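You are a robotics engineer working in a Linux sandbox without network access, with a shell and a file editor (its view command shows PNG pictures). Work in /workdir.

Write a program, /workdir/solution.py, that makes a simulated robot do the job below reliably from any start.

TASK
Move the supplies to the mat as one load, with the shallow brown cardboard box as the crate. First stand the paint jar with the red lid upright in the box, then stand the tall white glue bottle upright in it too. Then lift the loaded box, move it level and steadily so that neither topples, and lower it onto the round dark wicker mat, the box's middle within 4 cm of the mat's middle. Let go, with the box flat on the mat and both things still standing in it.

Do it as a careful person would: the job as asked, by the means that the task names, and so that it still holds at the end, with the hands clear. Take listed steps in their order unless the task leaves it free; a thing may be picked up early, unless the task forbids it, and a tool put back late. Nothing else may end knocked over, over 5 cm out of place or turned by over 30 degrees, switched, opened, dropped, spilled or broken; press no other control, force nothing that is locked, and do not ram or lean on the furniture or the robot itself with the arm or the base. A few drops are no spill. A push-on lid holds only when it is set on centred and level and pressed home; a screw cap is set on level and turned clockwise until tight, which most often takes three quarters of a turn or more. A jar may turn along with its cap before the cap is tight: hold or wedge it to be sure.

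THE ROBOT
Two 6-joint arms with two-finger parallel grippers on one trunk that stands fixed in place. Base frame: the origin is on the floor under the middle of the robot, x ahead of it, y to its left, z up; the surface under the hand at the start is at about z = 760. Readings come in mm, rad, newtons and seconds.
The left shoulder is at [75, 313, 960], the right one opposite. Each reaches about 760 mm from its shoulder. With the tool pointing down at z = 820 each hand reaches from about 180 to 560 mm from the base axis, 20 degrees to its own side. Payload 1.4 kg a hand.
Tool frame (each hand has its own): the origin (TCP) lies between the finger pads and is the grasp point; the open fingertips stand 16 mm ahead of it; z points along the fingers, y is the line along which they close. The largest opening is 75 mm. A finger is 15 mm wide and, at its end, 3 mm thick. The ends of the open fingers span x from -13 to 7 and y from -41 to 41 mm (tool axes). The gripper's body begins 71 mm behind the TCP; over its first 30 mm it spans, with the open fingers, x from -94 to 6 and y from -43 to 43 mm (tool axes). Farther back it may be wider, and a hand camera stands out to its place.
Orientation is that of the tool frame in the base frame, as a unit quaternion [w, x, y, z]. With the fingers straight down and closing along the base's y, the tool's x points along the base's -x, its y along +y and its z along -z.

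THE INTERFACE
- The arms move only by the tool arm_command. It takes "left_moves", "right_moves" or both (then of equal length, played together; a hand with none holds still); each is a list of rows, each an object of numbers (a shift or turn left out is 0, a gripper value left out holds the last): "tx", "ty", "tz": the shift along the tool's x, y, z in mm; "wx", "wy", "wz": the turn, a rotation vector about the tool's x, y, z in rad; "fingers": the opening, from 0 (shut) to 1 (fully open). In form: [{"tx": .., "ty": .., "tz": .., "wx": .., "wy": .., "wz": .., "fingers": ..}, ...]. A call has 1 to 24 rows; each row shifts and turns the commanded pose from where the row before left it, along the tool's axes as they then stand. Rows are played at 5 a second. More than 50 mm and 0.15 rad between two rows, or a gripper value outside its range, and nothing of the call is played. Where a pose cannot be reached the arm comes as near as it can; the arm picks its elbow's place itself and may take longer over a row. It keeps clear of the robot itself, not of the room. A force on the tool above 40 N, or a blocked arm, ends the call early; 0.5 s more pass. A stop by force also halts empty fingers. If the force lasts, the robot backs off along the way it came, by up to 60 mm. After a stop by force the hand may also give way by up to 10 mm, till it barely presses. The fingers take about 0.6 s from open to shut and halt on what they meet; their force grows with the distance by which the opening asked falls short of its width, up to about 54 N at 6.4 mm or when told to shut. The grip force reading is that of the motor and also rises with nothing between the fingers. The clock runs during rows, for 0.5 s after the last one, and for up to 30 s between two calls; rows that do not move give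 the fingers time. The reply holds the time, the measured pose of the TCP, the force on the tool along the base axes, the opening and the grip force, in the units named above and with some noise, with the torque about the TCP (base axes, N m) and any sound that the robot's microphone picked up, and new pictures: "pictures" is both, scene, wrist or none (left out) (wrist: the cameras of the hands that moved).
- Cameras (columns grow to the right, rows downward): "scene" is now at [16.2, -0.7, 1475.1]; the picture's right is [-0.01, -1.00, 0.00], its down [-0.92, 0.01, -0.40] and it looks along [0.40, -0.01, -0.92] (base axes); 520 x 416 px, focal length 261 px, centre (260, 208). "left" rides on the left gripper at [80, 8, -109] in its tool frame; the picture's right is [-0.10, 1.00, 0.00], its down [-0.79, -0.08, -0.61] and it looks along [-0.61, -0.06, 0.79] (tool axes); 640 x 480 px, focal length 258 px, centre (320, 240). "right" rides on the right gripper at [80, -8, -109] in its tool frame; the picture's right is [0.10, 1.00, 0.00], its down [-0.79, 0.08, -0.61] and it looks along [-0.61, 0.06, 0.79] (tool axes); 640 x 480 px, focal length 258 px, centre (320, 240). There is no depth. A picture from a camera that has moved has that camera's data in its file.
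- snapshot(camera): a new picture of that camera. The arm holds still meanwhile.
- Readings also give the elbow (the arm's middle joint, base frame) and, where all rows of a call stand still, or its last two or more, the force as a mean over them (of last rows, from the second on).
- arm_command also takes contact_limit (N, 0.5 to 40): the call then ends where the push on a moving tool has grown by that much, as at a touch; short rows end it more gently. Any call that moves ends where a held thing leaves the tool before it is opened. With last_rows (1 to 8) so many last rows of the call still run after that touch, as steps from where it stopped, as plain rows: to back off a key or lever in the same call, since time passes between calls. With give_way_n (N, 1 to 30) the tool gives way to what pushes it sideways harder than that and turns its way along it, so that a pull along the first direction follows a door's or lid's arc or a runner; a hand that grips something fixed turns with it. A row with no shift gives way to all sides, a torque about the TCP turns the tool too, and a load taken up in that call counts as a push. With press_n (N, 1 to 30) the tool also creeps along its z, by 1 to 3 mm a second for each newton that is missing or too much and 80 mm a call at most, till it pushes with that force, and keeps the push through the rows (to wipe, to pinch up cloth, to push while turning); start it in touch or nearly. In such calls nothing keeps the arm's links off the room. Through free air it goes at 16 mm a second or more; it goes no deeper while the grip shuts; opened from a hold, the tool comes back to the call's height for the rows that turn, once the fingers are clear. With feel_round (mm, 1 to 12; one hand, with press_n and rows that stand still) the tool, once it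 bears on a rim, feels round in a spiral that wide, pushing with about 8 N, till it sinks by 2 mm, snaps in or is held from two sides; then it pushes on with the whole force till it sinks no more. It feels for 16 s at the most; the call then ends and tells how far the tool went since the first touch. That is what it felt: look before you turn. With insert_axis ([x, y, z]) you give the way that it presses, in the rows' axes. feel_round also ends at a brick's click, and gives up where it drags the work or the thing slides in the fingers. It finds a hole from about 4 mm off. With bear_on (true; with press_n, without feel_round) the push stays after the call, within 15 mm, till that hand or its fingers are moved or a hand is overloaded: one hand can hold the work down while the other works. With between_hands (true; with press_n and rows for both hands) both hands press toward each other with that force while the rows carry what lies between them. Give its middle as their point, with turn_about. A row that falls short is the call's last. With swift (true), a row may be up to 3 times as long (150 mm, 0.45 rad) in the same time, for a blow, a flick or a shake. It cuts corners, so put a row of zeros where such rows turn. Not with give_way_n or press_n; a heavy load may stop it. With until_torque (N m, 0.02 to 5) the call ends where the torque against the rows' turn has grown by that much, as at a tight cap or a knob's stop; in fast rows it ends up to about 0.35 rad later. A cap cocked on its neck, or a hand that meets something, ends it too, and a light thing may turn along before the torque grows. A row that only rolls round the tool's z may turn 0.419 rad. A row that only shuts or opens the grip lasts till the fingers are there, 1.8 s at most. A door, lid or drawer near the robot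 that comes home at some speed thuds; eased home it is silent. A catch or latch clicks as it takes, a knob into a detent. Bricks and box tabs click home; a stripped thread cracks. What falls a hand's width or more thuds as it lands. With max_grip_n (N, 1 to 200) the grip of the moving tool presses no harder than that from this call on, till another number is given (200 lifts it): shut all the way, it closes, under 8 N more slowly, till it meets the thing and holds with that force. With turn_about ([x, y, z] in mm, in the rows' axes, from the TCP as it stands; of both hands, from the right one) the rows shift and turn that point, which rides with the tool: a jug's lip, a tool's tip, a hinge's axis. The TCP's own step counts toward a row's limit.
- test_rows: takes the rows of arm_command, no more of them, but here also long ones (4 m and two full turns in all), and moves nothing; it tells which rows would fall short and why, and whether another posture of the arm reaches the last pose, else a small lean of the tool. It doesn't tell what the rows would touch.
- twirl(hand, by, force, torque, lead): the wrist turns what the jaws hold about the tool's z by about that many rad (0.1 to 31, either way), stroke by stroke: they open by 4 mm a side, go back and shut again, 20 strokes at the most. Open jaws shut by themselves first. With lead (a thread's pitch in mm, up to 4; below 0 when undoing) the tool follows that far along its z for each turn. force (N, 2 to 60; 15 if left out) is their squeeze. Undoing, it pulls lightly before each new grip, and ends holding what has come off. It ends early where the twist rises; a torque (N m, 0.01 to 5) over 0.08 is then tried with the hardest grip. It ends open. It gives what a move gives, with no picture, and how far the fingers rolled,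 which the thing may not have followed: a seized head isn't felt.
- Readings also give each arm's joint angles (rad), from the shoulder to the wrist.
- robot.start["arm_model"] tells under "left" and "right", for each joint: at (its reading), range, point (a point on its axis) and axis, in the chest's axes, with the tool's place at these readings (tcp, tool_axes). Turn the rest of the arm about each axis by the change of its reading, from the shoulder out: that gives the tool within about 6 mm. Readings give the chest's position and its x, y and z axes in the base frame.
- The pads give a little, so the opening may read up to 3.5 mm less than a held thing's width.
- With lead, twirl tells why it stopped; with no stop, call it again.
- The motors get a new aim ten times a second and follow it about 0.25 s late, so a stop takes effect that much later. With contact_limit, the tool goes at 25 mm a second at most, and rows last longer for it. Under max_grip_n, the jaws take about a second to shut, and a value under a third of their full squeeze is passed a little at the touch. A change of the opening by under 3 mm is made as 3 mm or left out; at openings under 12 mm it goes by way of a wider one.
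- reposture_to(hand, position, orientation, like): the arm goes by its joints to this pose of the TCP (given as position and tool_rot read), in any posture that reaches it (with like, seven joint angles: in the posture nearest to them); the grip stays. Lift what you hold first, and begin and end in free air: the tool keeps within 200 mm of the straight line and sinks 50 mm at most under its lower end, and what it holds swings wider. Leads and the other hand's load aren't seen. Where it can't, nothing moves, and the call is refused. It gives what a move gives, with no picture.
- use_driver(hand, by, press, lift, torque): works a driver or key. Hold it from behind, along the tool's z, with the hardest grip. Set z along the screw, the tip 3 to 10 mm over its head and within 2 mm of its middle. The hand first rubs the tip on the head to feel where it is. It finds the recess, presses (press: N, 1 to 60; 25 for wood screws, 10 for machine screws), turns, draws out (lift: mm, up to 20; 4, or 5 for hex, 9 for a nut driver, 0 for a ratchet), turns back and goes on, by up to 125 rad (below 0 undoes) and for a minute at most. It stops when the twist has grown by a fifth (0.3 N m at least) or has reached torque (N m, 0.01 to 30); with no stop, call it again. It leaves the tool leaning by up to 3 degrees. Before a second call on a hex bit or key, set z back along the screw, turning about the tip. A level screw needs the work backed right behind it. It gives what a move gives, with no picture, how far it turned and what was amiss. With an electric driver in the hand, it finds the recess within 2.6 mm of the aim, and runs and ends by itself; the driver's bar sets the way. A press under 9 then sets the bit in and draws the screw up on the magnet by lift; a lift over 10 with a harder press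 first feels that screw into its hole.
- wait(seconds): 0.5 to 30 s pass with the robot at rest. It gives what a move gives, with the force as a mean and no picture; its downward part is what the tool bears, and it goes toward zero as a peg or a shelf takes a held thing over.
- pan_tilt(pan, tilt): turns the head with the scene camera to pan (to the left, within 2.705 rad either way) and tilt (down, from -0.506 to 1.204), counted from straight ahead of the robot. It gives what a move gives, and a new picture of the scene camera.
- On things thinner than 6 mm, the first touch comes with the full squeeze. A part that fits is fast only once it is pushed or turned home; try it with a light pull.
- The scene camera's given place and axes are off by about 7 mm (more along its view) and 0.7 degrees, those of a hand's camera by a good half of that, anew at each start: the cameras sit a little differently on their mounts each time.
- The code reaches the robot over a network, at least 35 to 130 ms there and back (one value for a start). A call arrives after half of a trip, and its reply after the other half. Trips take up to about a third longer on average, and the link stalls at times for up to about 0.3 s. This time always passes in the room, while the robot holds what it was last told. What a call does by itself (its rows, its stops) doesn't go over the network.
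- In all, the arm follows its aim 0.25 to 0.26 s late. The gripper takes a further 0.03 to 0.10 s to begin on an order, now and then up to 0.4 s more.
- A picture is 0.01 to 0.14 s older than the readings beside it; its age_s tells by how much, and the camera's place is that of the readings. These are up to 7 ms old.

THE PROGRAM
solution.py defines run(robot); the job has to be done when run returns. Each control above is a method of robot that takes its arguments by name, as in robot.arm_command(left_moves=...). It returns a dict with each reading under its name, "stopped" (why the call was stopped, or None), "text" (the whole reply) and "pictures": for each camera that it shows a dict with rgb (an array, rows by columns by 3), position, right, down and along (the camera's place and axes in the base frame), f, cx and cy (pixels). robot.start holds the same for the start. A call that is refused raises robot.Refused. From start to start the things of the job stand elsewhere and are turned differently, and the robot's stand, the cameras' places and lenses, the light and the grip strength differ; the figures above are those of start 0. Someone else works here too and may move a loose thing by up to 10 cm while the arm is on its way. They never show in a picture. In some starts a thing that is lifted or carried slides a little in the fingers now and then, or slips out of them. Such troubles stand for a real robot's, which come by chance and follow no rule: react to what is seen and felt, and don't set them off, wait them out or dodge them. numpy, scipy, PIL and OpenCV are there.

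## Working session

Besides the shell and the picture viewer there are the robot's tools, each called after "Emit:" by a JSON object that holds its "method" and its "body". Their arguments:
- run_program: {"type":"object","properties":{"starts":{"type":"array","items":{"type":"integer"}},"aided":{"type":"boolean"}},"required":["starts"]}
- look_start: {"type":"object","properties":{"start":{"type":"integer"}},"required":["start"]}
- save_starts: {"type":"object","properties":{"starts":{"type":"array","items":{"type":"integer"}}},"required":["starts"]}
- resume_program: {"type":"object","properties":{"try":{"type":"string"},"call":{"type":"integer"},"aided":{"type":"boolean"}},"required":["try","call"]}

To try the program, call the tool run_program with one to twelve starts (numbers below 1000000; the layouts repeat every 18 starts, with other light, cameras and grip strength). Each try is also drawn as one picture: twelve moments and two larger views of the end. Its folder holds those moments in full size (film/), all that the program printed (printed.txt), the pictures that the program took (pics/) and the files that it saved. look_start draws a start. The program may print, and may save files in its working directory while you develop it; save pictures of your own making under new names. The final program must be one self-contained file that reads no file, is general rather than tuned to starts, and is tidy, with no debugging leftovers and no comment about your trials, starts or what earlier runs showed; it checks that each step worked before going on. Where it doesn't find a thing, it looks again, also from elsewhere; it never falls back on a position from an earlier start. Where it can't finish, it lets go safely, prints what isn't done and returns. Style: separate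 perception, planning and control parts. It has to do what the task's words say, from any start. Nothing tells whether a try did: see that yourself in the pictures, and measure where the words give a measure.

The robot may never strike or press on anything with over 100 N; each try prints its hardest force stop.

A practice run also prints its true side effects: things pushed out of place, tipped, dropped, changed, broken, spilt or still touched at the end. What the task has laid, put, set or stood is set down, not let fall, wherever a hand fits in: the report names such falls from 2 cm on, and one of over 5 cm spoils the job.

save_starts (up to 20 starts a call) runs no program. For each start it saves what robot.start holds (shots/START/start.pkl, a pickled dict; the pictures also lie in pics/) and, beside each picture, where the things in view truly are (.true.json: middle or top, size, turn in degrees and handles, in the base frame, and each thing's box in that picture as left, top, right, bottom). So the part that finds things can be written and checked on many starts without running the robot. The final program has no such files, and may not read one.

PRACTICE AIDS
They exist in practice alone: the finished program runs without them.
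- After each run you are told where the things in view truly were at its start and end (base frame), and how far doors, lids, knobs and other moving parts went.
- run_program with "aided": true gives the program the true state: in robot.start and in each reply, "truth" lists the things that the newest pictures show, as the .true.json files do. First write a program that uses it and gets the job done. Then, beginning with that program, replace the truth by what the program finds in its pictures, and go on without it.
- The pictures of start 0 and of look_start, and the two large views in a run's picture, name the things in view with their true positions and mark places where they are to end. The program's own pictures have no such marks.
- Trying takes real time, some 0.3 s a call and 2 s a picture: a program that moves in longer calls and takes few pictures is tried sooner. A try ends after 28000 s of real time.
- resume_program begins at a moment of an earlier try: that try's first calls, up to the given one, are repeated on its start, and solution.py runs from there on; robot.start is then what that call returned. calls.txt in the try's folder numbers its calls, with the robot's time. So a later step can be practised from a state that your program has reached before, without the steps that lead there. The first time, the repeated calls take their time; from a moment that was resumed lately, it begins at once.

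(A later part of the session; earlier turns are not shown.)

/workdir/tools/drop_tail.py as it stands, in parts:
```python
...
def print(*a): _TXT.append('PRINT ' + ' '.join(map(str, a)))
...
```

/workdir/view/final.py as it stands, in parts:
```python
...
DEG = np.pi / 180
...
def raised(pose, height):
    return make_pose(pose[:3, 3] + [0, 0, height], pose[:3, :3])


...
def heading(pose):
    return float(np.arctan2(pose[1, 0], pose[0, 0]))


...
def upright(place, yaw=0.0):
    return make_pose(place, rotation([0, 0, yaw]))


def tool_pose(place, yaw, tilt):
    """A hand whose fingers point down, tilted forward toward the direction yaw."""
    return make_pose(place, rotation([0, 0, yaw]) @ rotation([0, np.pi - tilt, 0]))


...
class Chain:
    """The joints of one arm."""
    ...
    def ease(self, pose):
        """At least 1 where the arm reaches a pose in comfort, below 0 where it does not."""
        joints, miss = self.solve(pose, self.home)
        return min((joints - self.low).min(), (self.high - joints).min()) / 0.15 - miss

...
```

```bash
cd /workdir; cat src/c_planning.py src/d_control.py
```

```text
# ======================================================================================
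# Planning
# ======================================================================================

TRAVEL_Z = 1015.0     # a hand at this height passes over everything
LOOK_TILT = 20 * DEG  # a hand at this tilt sees what is under it and ahead
ROOM = 25.0           # wanted between the hand, or what it holds, and anything else ...
LEAST_ROOM = 5.0      # ... and needed
GRASP_HEIGHTS = {"jar": 52.0, "bottle": 148.0, "box": 36.0}
TILTS = {"jar": (20, 15, 25, 30, 10, 35, 40), "bottle": (20, 25, 30, 15, 35, 40, 50, 60),
         "box": (25, 20, 30, 15, 34)}
SWINGS = np.array([0, -15, 15, -30, 30, -45, 45, -60, 60, -80, 80]) * DEG
# Where each supply is let into the box, and how far it is then moved aside: the bottle goes
# into a corner across from the carrying hand, whose walls keep it up if the box should slip.
SLOTS = {"jar": (55, -10, BOX_FLOOR), "bottle": (-79, 24, BOX_FLOOR)}
TUCKS = {"jar": (0, 0, 0), "bottle": (-34, 34, 0)}
COLUMNS = {"jar": [(31, 68)],  # (radius, height)
           "bottle": [(33, 108), (26, 122), (15, 150), (7, 175)]}
PINCH_OPENING = 38.0
BOX_LIFT = 38.0


class Chain:
    """The joints of one arm."""

    JOINTS = [0, 1, 3, 4, 5, 6]                      # the six of the seven readings that move
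    WEIGHING = np.array([1, 1, 1, 100, 100, 100.0])  # mm that one rad counts for

    def __init__(self, start, side):
        model = start["arm_model"][side]
        chest = make_pose(start["chest position"], np.array(start["chest axes"]).T)
        self.home = np.array(model["at"])[self.JOINTS]
        self.low, self.high = np.array(model["range"])[self.JOINTS].T + [[0.04], [-0.04]]
        self.low[2] += 0.3    # the elbow is never stretched right out ...
        self.high[3] -= 0.05  # ... nor the wrist bent right down
        self.points = transform(chest, np.array(model["point"])[self.JOINTS])
        self.axes = np.array(model["axis"])[self.JOINTS] @ chest[:3, :3].T
        self.tool = chest @ make_pose(model["tcp"], np.array(model["tool_axes"]).T)
        self.tool[:3, :3] = Rotation.from_matrix(self.tool[:3, :3]).as_matrix()

    def forward(self, joints):
        """The tool's pose, and how it shifts and turns with each joint."""
        pose, points, axes = np.eye(4), [], []
        for point, axis, angle in zip(self.points, self.axes, joints - self.home):
            points.append(transform(pose, point))
            axes.append(pose[:3, :3] @ axis)
            turn = rotation(axis * angle)
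            pose = pose @ make_pose(point - turn @ point, turn)
        pose = pose @ self.tool
        return pose, np.c_[np.cross(axes, pose[:3, 3] - points), axes].T

    def solve(self, goal, joints, bounded=True):
        """The joint angles that come nearest to a pose, and by how much they miss it."""
        low, high = (self.low, self.high) if bounded else (-np.inf, np.inf)
        for _ in range(30):
            pose, slopes = self.forward(joints)
            error = step_between(pose, goal) * self.WEIGHING
            slopes = slopes * self.WEIGHING[:, None]
            pull = slopes.T @ error
            slopes[:, ((joints <= low) & (pull < 0)) | ((joints >= high) & (pull > 0))] = 0
            step = np.linalg.solve(slopes.T @ slopes + 30 * np.eye(6), slopes.T @ error)
            size = np.abs(step).max()
            joints = np.clip(joints + step * min(1, 0.4 / (size + 1e-9)), low, high)
            if size < 1e-4:
                break
        return joints, float(np.linalg.norm(error))

    def ease(self, pose):
        """At least 1 where the arm reaches a pose in comfort, below 0 where it does not."""
        joints, miss = self.solve(pose, self.home)
        return min((joints - self.low).min(), (self.high - joints).min()) / 0.15 - miss

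    def bearing(self, place):
        x, y = place[:2] - self.points[0, :2]
        return float(np.arctan2(y, x))

    def between(self, start, end, share):
        """A pose on the way that swings about the shoulder from one pose to another."""
        pose = nudged(start, share * step_between(start, end))
        ends = [start[:3, 3], end[:3, 3]]
        bearing = np.interp(share, (0, 1), [self.bearing(place) for place in ends])
        radius = np.interp(share, (0, 1), np.linalg.norm((ends - self.points[0])[:, :2], axis=1))
        pose[:2, 3] = self.points[0, :2] + radius * np.array([np.cos(bearing), np.sin(bearing)])
        return pose


def hand_points(opening):
    """Points all over the hand, in the tool frame: fingers, body, wrist and camera."""
    fingers = [(corners[:, None] + corners[None]).reshape(-1, 3) / 2
               for corners in finger_corners(opening)]
    across = np.linspace(-94, 6, 5)
    return np.vstack(fingers + [
        grid(across, np.linspace(-43, 43, 5), (-71, -101)),
        grid(across, np.linspace(-50, 50, 5), (-125, -155)),
        grid((35, 60, 80, 100), (-26, 0, 26), (-92, -126))])


def clearance(points, things):
    """The distance from the points to the nearest wall or supply."""
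    gaps = [np.inf]
    for name, pose in things.items():
        local = transform(inverse(pose), points)
        if name == "box":
            beyond = np.abs(local[:, :2]) - BOX_HALF + BOX_WALL / 2
            aside = np.linalg.norm(np.maximum(beyond, 0), axis=1) - np.minimum(beyond.max(1), 0)
            gaps.append(np.hypot(aside, np.maximum(local[:, 2] - BOX_HEIGHT, 0)).min())
        for radius, height in COLUMNS.get(name, ()):
            aside = np.maximum(np.linalg.norm(local[:, :2], axis=1) - radius, 0)
            gaps.append(np.hypot(aside, np.maximum(local[:, 2] - height, 0)).min())
    return float(min(gaps))


def room(points, things, wanted=ROOM):
    """At least 1 where the points have the room that is wanted, below 0 where they may touch."""
    return (clearance(points, things) - LEAST_ROOM) / (wanted - LEAST_ROOM)


def workable(candidates, margins):
    """The candidates whose margins all reach 1, in order; failing those, the best above 0."""
    best, best_margin = None, 0.0
    for candidate in candidates:
        margin = 1.0
        for value in margins(candidate):
            margin = min(margin, value)
            if margin < 1 and margin <= best_margin:
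                break
        if margin >= 1:
            yield candidate
        if margin > best_margin:
            best, best_margin = candidate, margin
    if 0 < best_margin < 1:
        yield best


def plan_hover(chain, spot, yaw):
    """A pose high over a spot, drawn in and tilted further until the arm is at ease."""
    inward = -rotation([0, 0, chain.bearing(spot)])[:, 0]
    poses = [tool_pose([*spot[:2], TRAVEL_Z] + 10 * step * inward, yaw, LOOK_TILT + step * DEG)
             for step in range(13)]
    return max(poses, key=lambda pose: min(chain.ease(pose), 1))


def plan_grasps(chain, things, name, veer):
    """Poses of the hand on a supply, in the supply's frame: the best one for each tilt."""
    points, others = hand_points(FULL_OPENING), without(things, name)
    spot = transform(things[name], [0, 0, GRASP_HEIGHTS[name]])

    def margins(tool):
        yield room(transform(tool, points), others)
        yield chain.ease(tool)
        yield chain.ease(raised(tool, 90))

    best = [next(workable((tool_pose(spot, chain.bearing(spot) + veer + swing, tilt * DEG)
                           for swing in SWINGS), margins), None) for tilt in TILTS[name]]
    return [inverse(things[name]) @ tool
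            for tool in workable((tool for tool in best if tool is not None), margins)]


def plan_place(chain, things, name, grasps):
    """One of the grasps, and the poses in the box's frame at which the supply enters and ends."""
    box, others = things["box"], without(things, name)
    points, solid = hand_points(FULL_OPENING), SHAPES[name].solid
    shifts = grid(np.arange(-160, 161, 20), (0, 20, -20), [0])
    slots = SLOTS[name] + shifts[np.argsort(np.linalg.norm(shifts, axis=1), kind="stable")]

    def candidates():
        for slot in slots[(np.abs(slots[:, :2]) < BOX_HALF - 50).all(1)]:
            bearing = chain.bearing(transform(box, slot)) - heading(box)
            for grasp, swing in product(grasps, SWINGS[:5]):
                yaw = bearing + swing - facing(grasp)
                yield grasp, upright(slot, yaw), upright(slot + TUCKS[name], yaw)

    def margins(candidate):
        grasp, entry, end = candidate
        yield room(transform(box @ entry, solid), others)
        yield room(transform(box @ end, solid), without(others, "box"))
        for tool in (box @ entry @ grasp, box @ end @ grasp):
            yield room(transform(tool, points), others)
            yield chain.ease(tool)
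        yield chain.ease(raised(box @ entry @ grasp, 90))

    return next(workable(candidates(), margins), None)


def plan_route(chain, things, name, grasp, start, end):
    """The lowest free way for a held supply: tool poses over its start, midway and its end."""
    points = np.vstack([hand_points(FULL_OPENING), transform(inverse(grasp), SHAPES[name].solid)])
    others = without(things, name)

    def candidates():
        for height, swerve in product((90, 110, 140, 175, 210), (0, -50, 50, -100, 100)):
            first, last = (raised(pose, TABLE_Z + height - pose[2, 3]) @ grasp
                           for pose in (start, end))
            middle = chain.between(first, last, 0.5)
            bearing = chain.bearing(middle[:3, 3])
            middle[:2, 3] += swerve * np.array([np.cos(bearing), np.sin(bearing)])
            yield first, middle, last

    def margins(route):
        for a, b in zip(route, route[1:]):
            for share in np.linspace(0, 1, 10):
                yield room(transform(chain.between(a, b, share), points), others)
        for pose in route:
            yield chain.ease(pose) + 1

    return next(workable(candidates(), margins), None)


def plan_landing(things, name, grasp, pose, origin):
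    """The nearest free place for a held supply, between where it hangs and where it stood."""
    points = np.vstack([hand_points(FULL_OPENING), transform(inverse(grasp), SHAPES[name].solid)])
    for share in np.linspace(0, 1, 15):
        place = nudged(pose, share * step_between(pose, origin))
        place = rested({**things, name: upright(place[:3, 3], heading(place))}, name)
        if clearance(transform(place @ grasp, points), without(things, name)) > 0.6 * ROOM:
            break
    return place


def weight_of(things, names):
    """The weight of some things together, and where it acts."""
    weights = [WEIGHTS[name] for name in names]
    centres = [transform(things[name], CENTRES[name]) for name in names]
    return sum(weights), np.average(centres, axis=0, weights=weights)


def plan_pinch(chain, things, wall, goal):
    """The hand's pose on a long wall (wall = -1: the right one), in the box's frame."""
    box, points = things["box"], hand_points(PINCH_OPENING)
    balance = transform(inverse(box), weight_of(things, ("box",) + SUPPLIES)[1])[0]

    def candidates():
        for shift, tilt in product((0, -12, 12, -25, 25, -40), TILTS["box"]):
            spot = [balance + shift, wall * (BOX_HALF[1] - BOX_WALL / 2), GRASP_HEIGHTS["box"]]
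            yield tool_pose(spot, 0, tilt * DEG)

    def margins(pinch):
        yield room(transform(box @ pinch, points), without(things, "box"), 0.6 * ROOM)
        for pose in (box, goal):
            yield chain.ease(raised(pose, BOX_LIFT) @ pinch)

    return next(workable(candidates(), margins), None)


# ======================================================================================
# Control
# ======================================================================================

STILL = {"tx": 0.0}


class Arm:
    """One arm, moved in true poses although its joints are soft and its readings biased."""

    STIFFNESS = np.array([80, 80, 80, 10, 10, 10]) * 1e3              # N mm per rad
    FRICTION = np.array([0.003, 0.008, 0.006, 0.005, 0.005, 0.004])   # rad of lag
    MOST_TRIM = 0.03                                                  # rad
    ROW_TIME = 0.2

    def __init__(self, robot, side):
        self.robot, self.side = robot, side
        self.chain = Chain(robot.start, side)
        self.bias = np.zeros(6)       # the step from the pose read to the true pose
        self.mount = None             # the camera in the tool frame ...
        self.mount_proof = -np.inf    # ... and how many points of the fingers bore that out
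        self.weight = 0.0             # of what the hand holds ...
        self.weight_at = np.zeros(3)  # ... and where it acts, in the tool frame
        self.borne = 0.0              # how much of that weight the arm is told to bear
        self.trim = np.zeros((2, 6))  # learnt joint offsets: always, and for a borne weight
        self._take(robot.start)
        self.command = self.read

    @property
    def pose(self):
        return nudged(self.read, self.bias)

    @property
    def holds(self):
        return self.width > 1 and self.squeeze > 15

    def _take(self, reply):
        def reading(key):
            return reply[f"{self.side}_{key}"]

        w, x, y, z = reading("tool_rot")
        self.read = make_pose(reading("position"), Rotation.from_quat([x, y, z, w]).as_matrix())
        self.joints = self.chain.solve(
            self.read, np.array(reading("joint angles"))[Chain.JOINTS], bounded=False)[0]
        self.width, self.squeeze = reading("width"), reading("gripper_force")

    def _offset(self, joints, borne):
        """What has to be added to the joint angles for the arm to come to rest at them."""
        pose, slopes = self.chain.forward(joints)
        lift = np.array([0, 0, self.weight])
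        torques = slopes.T @ np.r_[lift, np.cross(pose[:3, :3] @ self.weight_at, lift)]
        return self.trim[0] + borne * (self.trim[1] + torques / self.STIFFNESS)

    def _lag(self):
        """How far the joints trail their command, apart from what is known to hold them back."""
        aim = self.chain.solve(self.command, self.joints, bounded=False)[0]
        return aim - self.joints - self._offset(self.joints, self.borne)

    def _play(self, rows, **options):
        for first in range(0, len(rows), 24):
            reply = self.robot.arm_command(
                **{f"{self.side}_moves": rows[first:first + 24]}, **options)
            self._take(reply)
            if reply["stopped"] or "out of reach" in reply["text"]:
                self.command = self.read
                raise Setback(reply["stopped"] or f"the {self.side} hand fell short")
        return reply

    def _rows_to(self, aim):
        local = step_between(np.eye(4), inverse(self.command) @ aim)
        count = int(max(np.linalg.norm(local[:3]) / 49, np.linalg.norm(local[3:]) / 0.145)) + 1
        rows = []
        for _ in range(count):
            rows.append(dict(zip(("tx", "ty", "tz", "wx", "wy", "wz"), (local / count).tolist())))
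            local[:3] = local[:3] @ rotation(local[3:] / count)
        self.command = aim
        return rows

    def move(self, goal, speed=200.0, borne=None, touching=False):
        """Go smoothly to a true pose, and meanwhile take up or give away the held weight."""
        borne = self.borne if borne is None else borne
        start, end = self.read, nudged(goal, -self.bias)
        length = max(distance(start, end), 330 * np.linalg.norm(step_between(start, end)[3:]),
                     10 * self.weight * abs(borne - self.borne))
        count = max(int(np.ceil(1.5 * length / speed / self.ROW_TIME)), 3)
        joints, lag = self.joints, self._lag()
        drag = np.clip(lag, -self.FRICTION, self.FRICTION)
        strain = lag - drag
        rows = []
        for time in np.arange(1, count + 1) / count:
            share = time * time * (3 - 2 * time)
            before, joints = joints, self.chain.solve(
                self.chain.between(start, end, share), joints)[0]
            drag = np.clip(drag + 2 * (joints - before), -self.FRICTION, self.FRICTION)
            offset = self._offset(joints, self.borne + share * (borne - self.borne))
            rows += self._rows_to(
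                self.chain.forward(joints + offset + drag + (1 - share) * strain)[0])
        self.borne = borne
        self._play(rows + [STILL])
        if not touching:
            lag = self._lag()
            self.trim[int(borne > 0)] += lag - np.clip(lag, -self.FRICTION, self.FRICTION)
            self.trim = np.clip(self.trim, -self.MOST_TRIM, self.MOST_TRIM)

    def is_at(self, goal, within, angle=1.5 * DEG):
        step = step_between(self.pose, goal)
        return np.linalg.norm(step[:3]) < within and np.linalg.norm(step[3:]) < angle

    def hover(self, spot, yaw):
        self.move(plan_hover(self.chain, spot, yaw))

    def rise(self):
        """Go straight up until the fingers are free, and on to the height for travel."""
        if self.pose[2, 3] < TRAVEL_Z - 70:
            self.move(raised(self.pose, 60), 80)
        if self.pose[2, 3] < TRAVEL_Z - 10:
            self.hover(self.pose[:3, 3], facing(self.pose))

    def touch_down(self):
        """Sink in small steps, bearing no weight, until the hand no longer follows."""
        start = self.pose
        for _ in range(15):
            before = self.pose[2, 3]
            self.move(at_height(start, before - 6), 30, borne=0, touching=True)
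            if before - self.pose[2, 3] < 2:
                break

    def relax(self):
        """Stop pushing on whatever the hand touches."""
        self.borne = 0.0
        self._play(self._rows_to(self.chain.forward(self.joints + self.trim[0])[0]) + [STILL])

    def wait(self, seconds):
        self._take(self.robot.wait(seconds=seconds))

    def grip(self, opening, force=200):
        self._play([{"fingers": opening / FULL_OPENING}] + [STILL] * 2, max_grip_n=force)

    def expect_weight(self, weight, centre):
        self.weight, self.weight_at = weight, transform(inverse(self.pose), centre)
        self.trim[1] = 0

    def view(self):
        """A new picture of the hand's camera, placed where the hand is believed to be."""
        view = View(self._play([STILL], pictures="wrist")["pictures"][self.side])
        if self.squeeze < 10:
            tool, proof = fit_fingers(view, self.read, self.width)
            if proof > self.mount_proof + 10:
                self.mount, self.mount_proof = inverse(tool) @ view.camera, proof
        view.camera = self.pose @ self.mount
        mask_gripper(view, self.pose, self.width)
        return view

    def correct(self, view):
        """Take over the hand's true pose from its fitted camera."""
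        self.bias = step_between(self.read, view.camera @ inverse(self.mount))
```

```bash
cd /workdir; cat src/e_job.py; cat tools/dev_tail.py; cat tools/build.sh; cat tools/sumup.sh; ls tools
```

```text
# ======================================================================================
# The job
# ======================================================================================

HEAD_POSES = ((0.0, 1.0), (0.2, 1.15), (-0.2, 0.85))
PARKS = {"left": tool_pose((200, 600, TRAVEL_Z), 60 * DEG, 30 * DEG),
         "right": tool_pose((200, -580, TRAVEL_Z), -60 * DEG, 30 * DEG)}
LOOKOUTS = (("left", 380), ("left", 120), ("right", -200))  # hand, y
VEERS = (0.0, 25 * DEG, -25 * DEG)  # a step that is tried again comes from another side
ROUNDS = 14
MOST_OFF_MIDDLE = 28.0              # the task allows 40; the rest is for errors of measurement
UNDONE = {"jar": "the jar does not stand in the box",
          "bottle": "the bottle does not stand in the box",
          "box": "the box is not on the middle of the mat",
          "check": "a last close look has not shown both supplies standing in the box"}
GRIPS = {"jar": (55, 65, 40), "bottle": (25, 33, 40), "box": (1, 5, 200)}  # widths, force


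class Job:
    def __init__(self, robot):
        self.robot = robot
        self.arms = {side: Arm(robot, side) for side in ("left", "right")}
        self.arm = self.arms["left"]     # the one at work
        self.things = {}                 # their poses, by name
        self.held = {}                   # the same in the tool frame; the gripped one first
        self.origin = None               # where that one was taken from
        self.steps = [*SUPPLIES, "box"]  # not yet seen to be done
        self.strayed = set()             # what left the fingers elsewhere than planned
        self.setbacks = 0                # since the last step that worked

    # ---- seeing ----

    def park(self):
        for side, arm in self.arms.items():
            if distance(arm.pose, PARKS[side]) > 50:
                arm.rise()
                arm.move(PARKS[side])

    def survey(self):
        """Find the four things afresh: with the head, and failing that with the hands."""
        self.park()
        self.things = {}
        for pan, tilt in HEAD_POSES:
            view = View(self.robot.pan_tilt(pan=pan, tilt=tilt)["pictures"]["scene"])
            self.seek_missing(view)
            self.things.update(observe(view, self.things, HEAD_DOUBT))
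            if len(self.things) == len(SHAPES):
                return
        for side, y in LOOKOUTS:
            self.overlook(side, (430, y))
            view = self.arm.view()
            self.things.update(observe(view, self.things, WIDE_DOUBT))
            self.seek_missing(view)
            self.park()
            if len(self.things) == len(SHAPES):
                return
        raise Setback("not in sight: " + ", ".join(without(SHAPES, *self.things)))

    def seek_missing(self, view):
        for name in ("mat", "box") + SUPPLIES:
            if name not in self.things:
                pose = seek(view, self.things, name)
                if pose is not None:
                    self.things[name] = pose

    def look(self, *needed, rough=False):
        """Bring the things and the hand's true pose up to date; tell if any has been moved."""
        view = self.arm.view()
        if self.held:
            self.follow_load(view)
        doubts = (WIDE_DOUBT,) if rough else (HAND_DOUBT, WIDE_DOUBT)
        seen = observe(view, without(self.things, *self.held), *doubts)
        for name in needed:
            if name not in seen:
                raise Setback(f"the {self.arm.side} hand does not see the {name}")
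        if seen:
            self.arm.correct(view)
        moved = any(distance(self.things[name], seen[name]) > 15 for name in seen)
        self.things.update(seen)
        self.things.update({name: self.arm.pose @ pose for name, pose in self.held.items()})
        return moved

    def follow_load(self, view):
        """Note how the load now sits in the fingers, and mask it in the picture."""
        slide = fit_load(view, self.arm.pose, self.held)
        if slide is None:
            raise Setback(f"the {self.gripped} is not seen in the fingers")
        self.held = {name: slide @ pose for name, pose in self.held.items()}
        if inverse(self.held[self.gripped])[2, 3] > GRASP_HEIGHTS[self.gripped] + 14:
            raise Setback(f"the {self.gripped} has slid down to the fingertips")
        for name, pose in self.held.items():
            view.paint(view.blocked, transform(self.arm.pose @ pose, SHAPES[name].solid))

    def overlook(self, side, spot):
        """Set a hand to work: open it and let it face a spot from behind and above."""
        self.arm = self.arms[side]
        self.arm.grip(FULL_OPENING)
        yaw = self.veer / 2
        x, y = spot[:2] - 130 * np.array([np.cos(yaw), np.sin(yaw)])
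        self.arm.hover((max(x, 270), y), yaw)

    def inspect_box(self, side):
        """Make sure from close by that both supplies stand in the box."""
        self.overlook(side, self.things["bottle"][:3, 3])
        self.look("box", *SUPPLIES, rough=True)
        if not all(in_box(self.things, name) for name in SUPPLIES):
            raise Setback("the box is not loaded")

    # ---- handling ----

    @property
    def gripped(self):
        return next(iter(self.held))

    @property
    def veer(self):
        return VEERS[self.setbacks % len(VEERS)]

    def reach_for(self, name, grasp):
        """Come down on a thing stage by stage; False if something was moved meanwhile."""
        top = SHAPES[name].solid[:, 2].max() - grasp[2, 3]
        tool = self.things[name] @ grasp
        self.arm.hover(tool[:3, 3], facing(tool))
        if self.look(name):
            return False
        for height, within in ((top + 35, 5.0), (0, 3.0)):
            for _ in range(3):
                self.arm.move(raised(self.things[name] @ grasp, height), 120 if height else 60)
                if self.look(name):
                    self.arm.rise()
                    return False
                if self.arm.is_at(raised(self.things[name] @ grasp, height), within):
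                    break
        return True

    def seize(self, *names):
        """Shut the fingers on the first of some things that are lifted together."""
        self.origin = self.things[names[0]]
        self.held = {name: inverse(self.arm.pose) @ self.things[name] for name in names}
        self.arm.grip(0, GRIPS[self.gripped][2])
        self.check_hold()
        self.look()
        self.arm.expect_weight(*weight_of(self.things, names))

    def check_hold(self):
        narrowest, widest, _ = GRIPS[self.gripped]
        if not (self.arm.holds and narrowest < self.arm.width < widest):
            raise Setback(f"the {self.gripped} is not firmly in the fingers")

    def bring(self, pose, speed, **options):
        """Move the gripped thing to a pose."""
        self.arm.move(pose @ inverse(self.held[self.gripped]), speed, **options)
        self.check_hold()

    def set_down(self, *poses):
        """Bring the gripped thing just over some poses, stand it at the last, and let go."""
        self.bring(raised(poses[0], 10), 70)
        if distance(poses[0], poses[-1]) > 1:
            self.bring(raised(poses[-1], 10), 35, touching=True)
        self.bring(raised(poses[-1], -2), 40, borne=0, touching=True)
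        self.arm.touch_down()
        self.open_up()

    def open_up(self):
        self.arm.relax()
        self.arm.grip(PINCH_OPENING if "box" in self.held else FULL_OPENING)
        self.held = {}
        self.arm.rise()

    def let_go(self):
        """After a setback, put down whatever is still in the fingers, as near as may be."""
        if not self.held:
            return
        self.strayed.add(self.gripped)
        self.arm.wait(0.5)
        if self.arm.holds and self.gripped in SUPPLIES:
            grasp = inverse(self.held[self.gripped])
            place = plan_landing(self.things, self.gripped, grasp,
                                 self.arm.pose @ inverse(grasp), self.origin)
            over = raised(place, 45) @ grasp
            if self.arm.pose[2, 3] > over[2, 3]:
                self.arm.move(at_height(over, self.arm.pose[2, 3]), 110)
                self.arm.move(over, 90)
        if self.arm.holds:
            self.arm.touch_down()
        self.open_up()

    # ---- steps ----

    def stow(self, name):
        """Stand a supply in the box."""
        self.strayed.discard(name)
        self.overlook("left", (self.things["box"] + self.things[name])[:3, 3] / 2)
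        self.look("box", rough=True)
        chain = self.arm.chain
        for _ in range(4):
            grasps = plan_grasps(chain, self.things, name, self.veer)
            plan = plan_place(chain, self.things, name, grasps)
            if plan is None:
                raise Setback(f"no way to bring the {name} to the box")
            if self.reach_for(name, plan[0]):
                break
        else:
            raise Setback(f"the {name} does not stay put")
        self.seize(name)
        self.bring(raised(self.origin, 15), 50, borne=1)
        for _ in range(4):
            grasp, here = inverse(self.held[name]), self.arm.pose @ self.held[name]
            plan = plan_place(chain, self.things, name, [grasp])
            route = plan and plan_route(
                chain, self.things, name, grasp, here, self.things["box"] @ plan[1])
            if not route:
                raise Setback(f"no free way for the {name}")
            for tool in route:
                self.bring(tool @ inverse(grasp), 110)
                if self.look():
                    break
            else:
                break
        self.set_down(*(self.things["box"] @ place for place in plan[1:]))

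    def goal_of_box(self):
        return upright(self.things["mat"][:3, 3] + [0, 0, MAT_HEIGHT], heading(self.things["box"]))

    def carry(self):
        """Lift the loaded box and set it down on the mat."""
        self.strayed.discard("box")
        self.inspect_box("right")
        self.arm.grip(PINCH_OPENING)
        for _ in range(4):
            pinch = plan_pinch(self.arm.chain, self.things, -1, self.goal_of_box())
            if pinch is None:
                raise Setback("no way to take hold of the box")
            if self.reach_for("box", pinch):
                break
        else:
            raise Setback("the box does not stay put")
        self.seize("box", *SUPPLIES)
        yaw, spot = heading(self.origin), self.origin[:3, 3].copy()
        self.bring(upright(spot + [0, 0, 10], yaw), 40, borne=1, touching=True)
        spot[2] = TABLE_Z + BOX_LIFT
        for _ in range(14):
            self.bring(upright(spot, yaw), 50)
            self.look()
            way = np.r_[self.things["mat"][:2, 3] - spot[:2], 0]
            if np.linalg.norm(way) < 6:
                break
            if self.arm.is_at(upright(spot, yaw) @ inverse(self.held["box"]), 8, 2 * DEG):
                spot += way / np.ceil(np.linalg.norm(way) / 80)
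        self.set_down(upright([*spot[:2], TABLE_Z + MAT_HEIGHT], yaw))

    def left_to_do(self):
        placed = {name: in_box(self.things, name) for name in SUPPLIES}
        placed["box"] = distance(self.things["box"], self.goal_of_box()) < MOST_OFF_MIDDLE
        return [name for name in placed if name in self.strayed or not placed[name]]

    def advance(self):
        """Look at the table and do the next step; True once a close look shows all done."""
        self.let_go()
        self.survey()
        steps = self.left_to_do()
        self.steps = steps + ["check"]
        if not steps:
            self.inspect_box("right")
            return not self.left_to_do()
        if steps[0] == "box":
            self.carry()
        else:
            self.stow(steps[0])
        self.setbacks = 0
        return False

    def withdraw(self):
        self.let_go()
        self.park()
        return True

    def attempt(self, step):
        """What a step returns, or False after a setback."""
        try:
            return step()
        except (Setback, self.robot.Refused) as setback:
            self.setbacks += 1
            print("Setback:", str(setback).split(";")[0])
            return False


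def run(robot):
    job = Job(robot)
    done = any(job.attempt(job.advance) for _ in range(ROUNDS))
    clear = any(job.attempt(job.withdraw) for _ in range(3))
    if done:
        print("Done: the box is on the mat, and the jar and the bottle stand in it.")
    else:
        print("Not done:", "; ".join(UNDONE[step] for step in job.steps))
    if not clear:
        print("Not done: the hands could not be taken clear.")


# ---------------- development only ----------------
import pickle, traceback, sys
np.set_printoptions(precision=1, suppress=True, linewidth=200)
_N = {'gift box': 'box', 'wicker mat': 'mat', 'barn red paint jar': 'jar', 'glue bottle': 'bottle'}
_LOG, _TXT, _TRUTH = [], [], {}
_JOB = []
def _note(r):
    for t in r.get('truth', []):
        if t['name'] in _N and 'centre' in t: _TRUTH[_N[t['name']]] = t
class _Spy:
    def __init__(s, robot):
        s._r = robot; s.start = robot.start; s.Refused = robot.Refused; s.t = 0; s.last = robot.start
        _LOG.append(('start', {}, robot.start, None)); _note(robot.start)
    def __getattr__(s, k):
        def call(**a):
            r = getattr(s._r, k)(**a); _note(r); s.t = r['time_s']; s.last = r
            st = None
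            if _JOB:
                j = _JOB[0]
                st = {sd: dict(command=a_.command, borne=a_.borne, weight=a_.weight, weight_at=a_.weight_at.copy(), trim=a_.trim.copy(), bias=a_.bias.copy()) for sd, a_ in j.arms.items()}
            _LOG.append((k, a, r, st))
            if r['stopped']: _TXT.append('   STOPPED ' + r['stopped'])
            return r
        return call
def _tr(names):
    return ' | '.join('%s %s y%.0f t%s z%.0f' % (n, np.array(_TRUTH[n]['centre'][:2]), _TRUTH[n]['yaw'], _TRUTH[n]['tilt'], _TRUTH[n]['foot_top_z'][0]) for n in names if n in _TRUTH)
_move, _grip, _observe, _jinit, _look = Arm.move, Arm.grip, observe, Job.__init__, Job.look
def _jinit2(self, robot):
    _jinit(self, robot); _JOB[:] = [self]
def _move2(self, goal, *a, **k):
    try: _move(self, goal, *a, **k)
    finally:
        e = step_between(goal, self.pose)
        _TXT.append('%3d %5.1f %s %-9s to %s err %s %s w %.1f/%.0f b%d %s' % (len(_LOG) - 1, self.robot.t, self.side[0], sys._getframe(1).f_code.co_name, goal[:3, 3].round(), e[:3], e[3:] / DEG, self.width, self.squeeze, self.borne, _tr(list(_JOB[0].held)[:1])))
def _grip2(self, *a, **k):
    try: _grip(self, *a, **k)
    finally: _TXT.append('%3d %5.1f %s grip %s w %.1f/%.0f %s' % (len(_LOG) - 1, self.robot.t, self.side[0], a, self.width, self.squeeze, _tr(['jar', 'bottle', 'box'])))
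_LAST = []
_fit_things = fit_things
def fit_things(*a, **k):
    b = _fit_things(*a, **k); _LAST.append(b); return b
def observe(view, *a, **k):
    _LAST.clear()
    seen = _observe(view, *a, **k)
    def d(n, b):
        s = '%s %d/%d' % (n, b.matched, b.visible)
        if n in _TRUTH and b.found:
            t = _TRUTH[n]; c = transform(b.pose, [0, 0, t['size'][2] / 2])
            s += ' %s' % (c - t['centre']).round()
        if lean(b.pose) > 0.01: s += ' lean %s' % (b.pose[:2, 2] / DEG)
        return s
    _TXT.append("%3d       see%s " % (len(_LOG) - 1, "*" * (len(_LAST) - 1)) + '; '.join(d(n, b) for n, b in _LAST[-1].items() if b.visible) + (' FIRST ' + str({n: (b.matched, b.visible) for n, b in _LAST[0].items()}) if len(_LAST) > 1 else ''))
    _LOG[-1] = _LOG[-1] + (dict(camera=view.camera, bodies={n: b.pose for n, b in _LAST[-1].items()}, gripper=np.packbits(view.blocked)),)
    return seen
def _look2(self, *a, **k):
    try: return _look(self, *a, **k)
    finally:
        if self.held:
            n = self.gripped; p = self.things[n]; t = _TRUTH.get(n)
            _TXT.append('          held %s lean %s' % ((transform(p, [0, 0, t['size'][2] / 2]) - t['centre']).round() if t else '', p[:2, 2] / DEG))
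            if len(_LOG[-1]) > 4: _LOG[-1][4]['bodies'].update({n: self.things[n] for n in self.held})
        _TXT.append('            bias %s %s' % (self.arm.bias[:3], self.arm.bias[3:] / DEG))
_fit_load = fit_load
def fit_load(view, tool, held):
    r = _fit_load(view, tool, held)
    _TXT.append('          slide None' if r is None else '          slide %s %s' % (r[:3, 3], step_between(np.eye(4), r)[3:] / DEG))
    return r
Job.__init__, Arm.move, Arm.grip, Job.look = _jinit2, _move2, _grip2, _look2
_print = print
def print(*a):
    _print(*a); _TXT.append('PRINT ' + ' '.join(map(str, a)))
_run = run
def run(robot):
    _LOG.clear(); _TXT.clear(); _TRUTH.clear(); _JOB.clear()
    try: _run(_Spy(robot))
    except Exception:
        print(traceback.format_exc()[-900:])
    finally:
        open('trace.txt', 'w').write('\n'.join(_TXT) + '\n')
        pickle.dump(_LOG, open('log.pkl', 'wb'))
#!/bin/bash
cd /workdir
cat src/a_head.py src/b_perception.py src/c_planning.py src/d_control.py src/e_job.py > view/final.py
if [ "$1" = final ]; then cp view/final.py solution.py; else cat view/final.py tools/dev_tail.py > solution.py; fi
python -m py_compile solution.py && wc -l view/final.py
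#!/bin/bash
# sumup.sh NNN : carry tilt, retries in the fits, slides
for d in /workdir/runs/$1_start*; do
 echo -n "${d##*start}: carry "; grep -E " r bring" $d/trace.txt | grep -oE " t[0-9]+ z[0-9]+" | tr -d '\n' | sed 's/ t/ /g; s/ z7/@/g; s/ z8/@+/g'
 echo -n " | refits $(grep -c 'see\*' $d/trace.txt) setbacks $(grep -c 'PRINT Setback' $d/trace.txt)"; echo
done
base_dev.py
build.sh
calib.py
cls.py
col.py
collect.py
dev_tail.py
dims.py
drop.py
drop_tail.py
ed.py
fingers.py
kin.py
list.py
mk_carry.py
show.py
stiff.py
sumup.sh
t_carry.py
t_cls.py
t_hover.py
t_moved.py
t_plan.py
t_replay.py
t_search.py
t_surv.py
t_tilt.py
t_trim.py
t_tuck.py
t_wrist.py
tip_tail.py
vis.py
zoom.py
```

```bash
cd /workdir; grep -v bias runs/023_start408/trace.txt | sed -n '/ r grip/,$p' | cut -c1-190 | sed -n '14,48p'; cat tools/t_plan.py; ls runs | tail -3; ls shots | wc -l
```

```text
 96       see mat 126/136; box 113/140; jar 7/9
 97 187.1 r grip (0, 200) w 2.3/56 
          slide [ 2.  -1.1  0.2] [-0.1 -0.2  0.2]
 98       see mat 152/156
          held  lean [-0.5 -0.8]
 99 191.1 r bring     to [456.  21. 804.] err [3.6 2.7 2.9] [ 0.6 -0.9 -0.2] w 2.3/57 b1 
100 192.7 r bring     to [456.  21. 832.] err [ 3.6  3.2 -4.4] [ 0.7 -0.4 -0. ] w 2.3/57 b1 
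          slide [ 0.3  0.2 -0.3] [ 1.6 -0.4 -0.1]
101       see mat 148/149
          held  lean [-0.3  1.3]
   STOPPED stopped in row 14 (right hand): the held thing left the tool; the commanded pose is now the measured one
102 197.8 r bring     to [470. -56. 832.] err [ 9.2 13.  17.5] [ 4.1 -2.4  0.1] w 0.0/44 b1 
PRINT Setback: stopped in row 14 (right hand): the held thing left the tool
105 201.4 r grip (38.0,) w 38.0/0 
106 203.4 r rise      to [480. -43. 910.] err [ 2.3  0.6 -5.3] [-0.2 -0.  -0. ] w 38.0/0 b0 
107 205.2 r hover     to [ 448.  -63. 1015.] err [ 0.4 -3.   4.4] [ 0.1 -0.9  0.1] w 38.0/0 b0 
108 210.5 r park      to [ 200. -580. 1015.] err [ 0.6  0.9 -2.6] [0.8 0.6 0.4] w 38.0/0 b0 
109       see mat 61/61; box 49/50 lean [0.1 1.6]; jar 14/14; bottle 6/10
110 214.1 r grip (75.0,) w 75.1/0 
112 220.6 r hover     to [ 251.   63. 1015.] err [ 1.9 -2.5  3.9] [-0.1 -0.9 -0.1] w 75.1/0 b0 
113       see** mat 96/100; box 106/117 lean [0.5 2.8]; jar 21/22 FIRST {'mat': (96, 100), 'box': (86, 89), 'jar': (21, 22), 'bottle': (0, 27)}
PRINT Setback: the right hand does not see the bottle
115 228.0 r park      to [ 200. -580. 1015.] err [-0.4  1.9 -3.2] [0.8 0.4 0.1] w 75.1/0 b0 
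116       see mat 60/61; box 49/50 lean [0.1 1.6]; jar 14/14; bottle 6/9
117 231.4 r grip (75.0,) w 75.1/0 
119 238.0 r hover     to [ 220.   46. 1015.] err [ 1.6 -2.4  3. ] [ 0.6 -0.2  0.3] w 75.1/0 b0 
120       see** mat 89/98; box 107/116 lean [0.5 3.4]; jar 21/22 FIRST {'mat': (89, 98), 'box': (80, 82), 'jar': (21, 22), 'bottle': (0, 28)}
PRINT Setback: the right hand does not see the bottle
122 245.6 r park      to [ 200. -580. 1015.] err [ 1.4  0.5 -2. ] [ 0.3 -0.1  0.4] w 75.1/0 b0 
123       see mat 60/61; box 49/50 lean [0.1 1.6]; jar 14/14; bottle 6/10
124 248.8 r grip (75.0,) w 75.1/0 
126 255.5 r hover     to [ 221.   28. 1015.] err [ 1.  -0.8  3.4] [ 0.5 -0.3 -0.3] w 75.1/0 b0 
127       see** mat 116/126; box 104/114 lean [0.4 3. ]; jar 22/22 FIRST {'mat': (116, 126), 'box': (83, 85), 'jar': (22, 22), 'bottle': (0, 23)}
PRINT Setback: the right hand does not see the bottle
129 263.0 r park      to [ 200. -580. 1015.] err [ 0.9 -0.7 -3. ] [ 0.5  0.  -0. ] w 75.1/0 b0 
import pickle,time,sys
exec(open('view/final.py').read())
np.set_printoptions(precision=0,suppress=True,linewidth=180,sign=' ')
L=pickle.load(open('view/layouts.pkl','rb'))
def yt(T): return 'yaw %4.0f tilt %2.0f'%(np.arctan2(-T[0,1],T[1,1])/DEG, np.arccos(-T[2,2])/DEG)
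for s in range(18):
    st=pickle.load(open(f'shots/{s}/start.pkl','rb')); l=Chain(st,'left'); r=Chain(st,'right')
    th={n:upright([x,y,760],((yaw+90)%180-90)*DEG*(n=='box')) for n,(x,y,yaw) in L[s].items()}
    out=f'{s:2d}'; t0=time.time()
    for n in SUPPLIES:
        g=plan_grasps(l,th,n,0); p=plan_place(l,th,n,g)
        if p is None: out+=' NONE'; continue
        ro=plan_route(l,th,n,p[0],th[n],th['box']@p[1])
        out+=f' | {n} {yt(th[n]@p[0])} cl {clearance(transform(th[n]@p[0],hand_points(75)),without(th,n)):.0f} -> {p[1][:2,3]} {yt(th["box"]@p[1]@p[0])[:8]} z {ro[0][2,3]-p[0][2,3]-760:.0f} sw {distance(ro[1],l.between(ro[0],ro[2],.5)):.0f}'
        th[n]=th['box']@p[2]
    goal=upright(th['mat'][:3,3]+[0,0,8],heading(th['box']))
    p=plan_pinch(r,th,-1,goal)
    out+=f' | pinch {p[0,3]:.0f} {yt(p)[9:]} e {r.ease(th["box"]@p):.1f} {r.ease(goal@p):.1f} cl {clearance(transform(th["box"]@p,hand_points(38)),without(th,"box")):.0f}' if p is not None else 'NO PINCH'
    print(out,'%.1fs'%(time.time()-t0))
023_start409
023_start410
023_start411
78
```

```bash
cd /workdir; cat > tools/t_two.py <<'E'
import pickle,time,sys
exec(open('view/final.py').read())
np.set_printoptions(precision=0,suppress=True,linewidth=180,sign=' ')
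L=pickle.load(open('view/layouts.pkl','rb'))
for s in range(18):
    st=pickle.load(open(f'shots/{s}/start.pkl','rb')); l=Chain(st,'left'); r=Chain(st,'right')
    th={n:upright([x,y,760],((yaw+90)%180-90)*DEG*(n=='box')) for n,(x,y,yaw) in L[s].items()}
    box=th['box']; goal=upright(th['mat'][:3,3]+[0,0,8],heading(box))
    out=f'{s:2d} box {box[:2,3]} {heading(box)/DEG:4.0f} mat {goal[:2,3]} '
    for ch,wall in ((l,1),(r,-1)):
        out+=' |'
        for tilt in (15,25,35):
            p=tool_pose([0,wall*83.5,30],0,tilt*DEG)
            out+=' %5.1f/%5.1f'%(min(ch.ease(box@p),9),min(ch.ease(raised(goal,30)@p),9))
    print(out)
E
python tools/t_two.py
```

```text
 0 box [ 401.   32.]  -11 mat [ 490. -300.]  |   6.4/-166.2   6.8/-50.1   5.5/-39.6 |   5.6/  5.3   6.9/  7.2   6.7/  6.3
 1 box [ 490.   60.]    0 mat [ 540. -250.]  |   5.4/-49.6   7.3/-46.3   7.3/-159.5 |   3.8/  4.2   5.8/  6.4   7.6/  8.2
 2 box [ 440.   60.]    0 mat [ 490. -250.]  |   6.2/-44.7   7.2/-150.0   5.9/-151.2 |   4.8/  5.2   6.5/  7.1   7.4/  6.6
 3 box [ 390.   60.]    0 mat [ 440. -250.]  |   6.8/-140.7   5.7/-27.6   4.6/-17.2 |   5.5/  5.9   7.0/  6.4   7.1/  5.0
 4 box [ 440.   10.]    0 mat [ 490. -300.]  |   5.7/-162.5   7.5/-161.0   6.7/-40.1 |   5.5/  5.0   7.2/  7.0   7.2/  6.8
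 5 box [ 490.   10.]    0 mat [ 540. -300.]  |   4.9/-173.9   6.8/-171.7   8.1/-170.0 |   4.6/  4.0   6.6/  6.2   7.9/  8.3
 6 box [ 440.   10.]    0 mat [ 490. -300.]  |   5.7/-162.5   7.5/-161.0   6.7/-40.1 |   5.5/  5.0   7.2/  7.0   7.1/  6.8
 7 box [ 490.   60.]    0 mat [ 540. -250.]  |   5.4/-161.3   7.3/-46.2   7.3/-36.9 |   3.8/  4.2   5.8/  6.4   7.6/  8.2
 8 box [ 440.  110.]    0 mat [ 490. -200.]  |   6.5/-139.9   6.5/-142.9   5.2/ -0.1 |   3.9/  5.2   5.7/  7.1   7.2/  6.5
 9 box [ 420.  105.]   -3 mat [ 490. -200.]  |   6.7/-140.7   6.1/-143.8   4.8/  0.3 |   4.4/  5.3   5.9/  7.2   6.9/  6.4
10 box [ 440.  110.]    0 mat [ 490. -200.]  |   6.5/-139.9   6.5/-142.9   5.3/ -0.1 |   3.9/  5.2   5.7/  7.1   7.2/  6.5
11 box [ 353.  133.]   -1 mat [ 440. -200.]  |   5.1/-24.3   3.9/  0.4   2.7/  3.7 |   4.7/  5.9   6.0/  6.3   6.6/  5.0
12 box [ 490.  110.]    0 mat [ 540. -200.]  |   5.7/-150.4   7.7/-150.4   6.7/-152.9 |   1.2/  4.2   4.4/  6.4   6.3/  8.2
13 box [ 490.   10.]    0 mat [ 540. -300.]  |   4.9/-70.3   6.8/-60.1   8.1/-42.8 |   4.6/  4.0   6.6/  6.2   7.9/  8.3
14 box [ 440.   60.]    0 mat [ 490. -250.]  |   6.2/-150.2   7.2/-150.0   5.9/-151.2 |   4.8/  5.2   6.5/  7.1   7.4/  6.5
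15 box [ 390.   10.]    0 mat [ 440. -300.]  |   6.4/-47.5   6.6/-39.4   5.5/-151.6 |   6.1/  5.8   7.0/  6.7   5.9/  5.3
16 box [ 440.  110.]    0 mat [ 490. -200.]  |   6.5/-139.9   6.5/-143.0   5.2/ -3.6 |   3.9/  5.2   5.7/  7.1   7.2/  6.5
17 box [ 440.   60.]    0 mat [ 490. -250.]  |   6.2/-44.6   7.2/-35.7   5.9/-151.2 |   4.8/  5.2   6.5/  7.1   7.4/  6.6
```

View /workdir/start0/pics/000_scene.png

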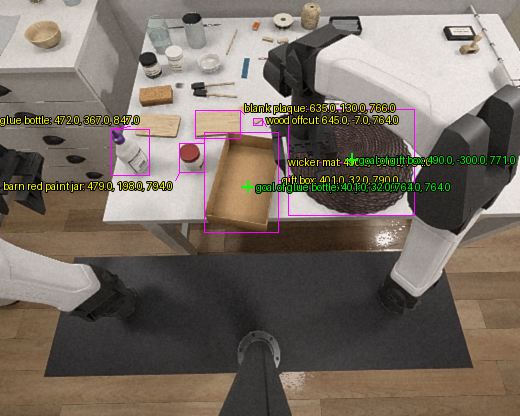

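```bash
cd /workdir; cat tools/show.py; cat tools/drop_tail.py; cat tools/tip_tail.py; python - <<'E'
import pickle,numpy as np,cv2
items=[('023_start408',113),('023_start408',120),('022_start16',116),('022_start16',121),('019_start326',27),('019_start326',29)]
ims=[]
for d,i in items:
    L=pickle.load(open(f'runs/{d}/log.pkl','rb'))
    p=L[i][2]['pictures']; k=list(p)[0]
    ims.append(cv2.resize(p[k]['rgb'],(533,400)))
cv2.imwrite('view/a.png',np.vstack([np.hstack(ims[:3]),np.hstack(ims[3:])])[...,::-1])
E
```

```text
"""show.py run call call ... : fitted outlines over the pictures"""
import sys,pickle
exec(open('view/final.py').read())
from PIL import Image
def draw(pic,info,label,scale=1):
    v=View(pic); im=pic['rgb'].copy()
    im=cv2.resize(im,None,fx=scale,fy=scale,interpolation=cv2.INTER_CUBIC)
    if info:
        v.camera=info['camera']
        for n,p in info['bodies'].items():
            for col,c,_ in (SHAPES[n].parts if n in SHAPES else []):
                pts,_=v.outline(transform(p,c),gap=5)
                if len(pts):
                    for x,y in (v.project(pts)[0]+.5)*scale-.5:
                        if abs(x)<3e3 and abs(y)<3e3: cv2.circle(im,(int(round(x)),int(round(y))),1,(0,255,0),-1)
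    cv2.putText(im,label,(8,22),0,.7,(255,255,0),2)
    return im
if __name__=='__main__':
    ims=[]
    for a in sys.argv[1:]:
        if 'start' in a: L=pickle.load(open(f'runs/{a}/log.pkl','rb')); continue
        e=L[int(a)]
        for cam,pic in e[2]['pictures'].items():
            im=draw(pic,e[4] if len(e)>4 else None,a,1.0)
            c=np.zeros((480,640,3),np.uint8); c[:im.shape[0],:im.shape[1]]=im[:480,:640]; ims.append(c)
    while len(ims)%2: ims.append(ims[0]*0)
    Image.fromarray(np.vstack([np.hstack(ims[i:i+2]) for i in range(0,len(ims),2)])).save('view/a.png')

_bring, _seize = Job.bring, Job.seize
_D = dict(n=0, drops=0)
def _seize2(self, *names):
    _D['n'] = 0; _seize(self, *names)
def _bring2(self, *a, **k):
    _bring(self, *a, **k)
    if self.gripped != 'box' or _D['drops'] >= 6: return
    _D['n'] += 1
    far = distance(self.things['box'], self.goal_of_box())
    if _D['n'] >= (3, 4, 4, 4, 4, 4)[_D['drops']] and not k:
        _D['drops'] += 1
        if _D['drops'] % 2: self.arm.grip(0, 2)
        else: self.arm.grip(12)
        self.arm.wait(1)
        self.arm.grip(PINCH_OPENING); self.arm.view()
        _TXT.append('DROP %d %s' % (_D['drops'], _tr(['jar', 'bottle', 'box'])))
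        self.held = {}; self.arm.command = self.arm.read; self.arm.borne = 0; self.arm.rise(); self.survey()
        t = _TRUTH
        _print('drop', _D['drops'], 'box y %.0f t%s bottle t%s' % (t['box']['centre'][1], t['box']['tilt'], t['bottle']['tilt']), end='; ')
        if t['bottle']['tilt'] > 12: raise SystemExit
        raise Setback('')
Job.bring, Job.seize = _bring2, _seize2
def print(*a): _TXT.append('PRINT ' + ' '.join(map(str, a)))
_run_plain = _run
def _run(robot):
    _D.update(n=0, drops=0)
    try: _run_plain(robot)
    except SystemExit: pass

_run_plain = _run
def _run(robot):
    job = Job(robot); job.survey()
    name = 'bottle' if job.things['box'][0, 3] < 465 else 'jar'
    job.overlook('left', job.things[name][:3, 3]); job.look('box', rough=True)
    g = plan_grasps(job.arm.chain, job.things, name, 0)[0]
    job.reach_for(name, g); job.seize(name)
    job.bring(raised(job.origin, 15), 50, borne=1)
    tool = job.arm.pose
    tipped = nudged(make_pose(job.origin[:3, 3] + [0, 0, 30], job.origin[:3, :3]), np.r_[0, 0, 0, (-35 if name == 'bottle' else -55) * DEG * tool[:3, 1]])
    job.bring(tipped, 50)
    job.arm.grip(FULL_OPENING); job.held = {}
    job.arm.wait(1); job.park()
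    print('tipped', name, _tr([name]))
    class R:
        pass
    robot.start = dict(robot.start, **{k: v for k, v in robot.last.items() if k.startswith(('left_', 'right_'))})
    _run_plain(robot)
```

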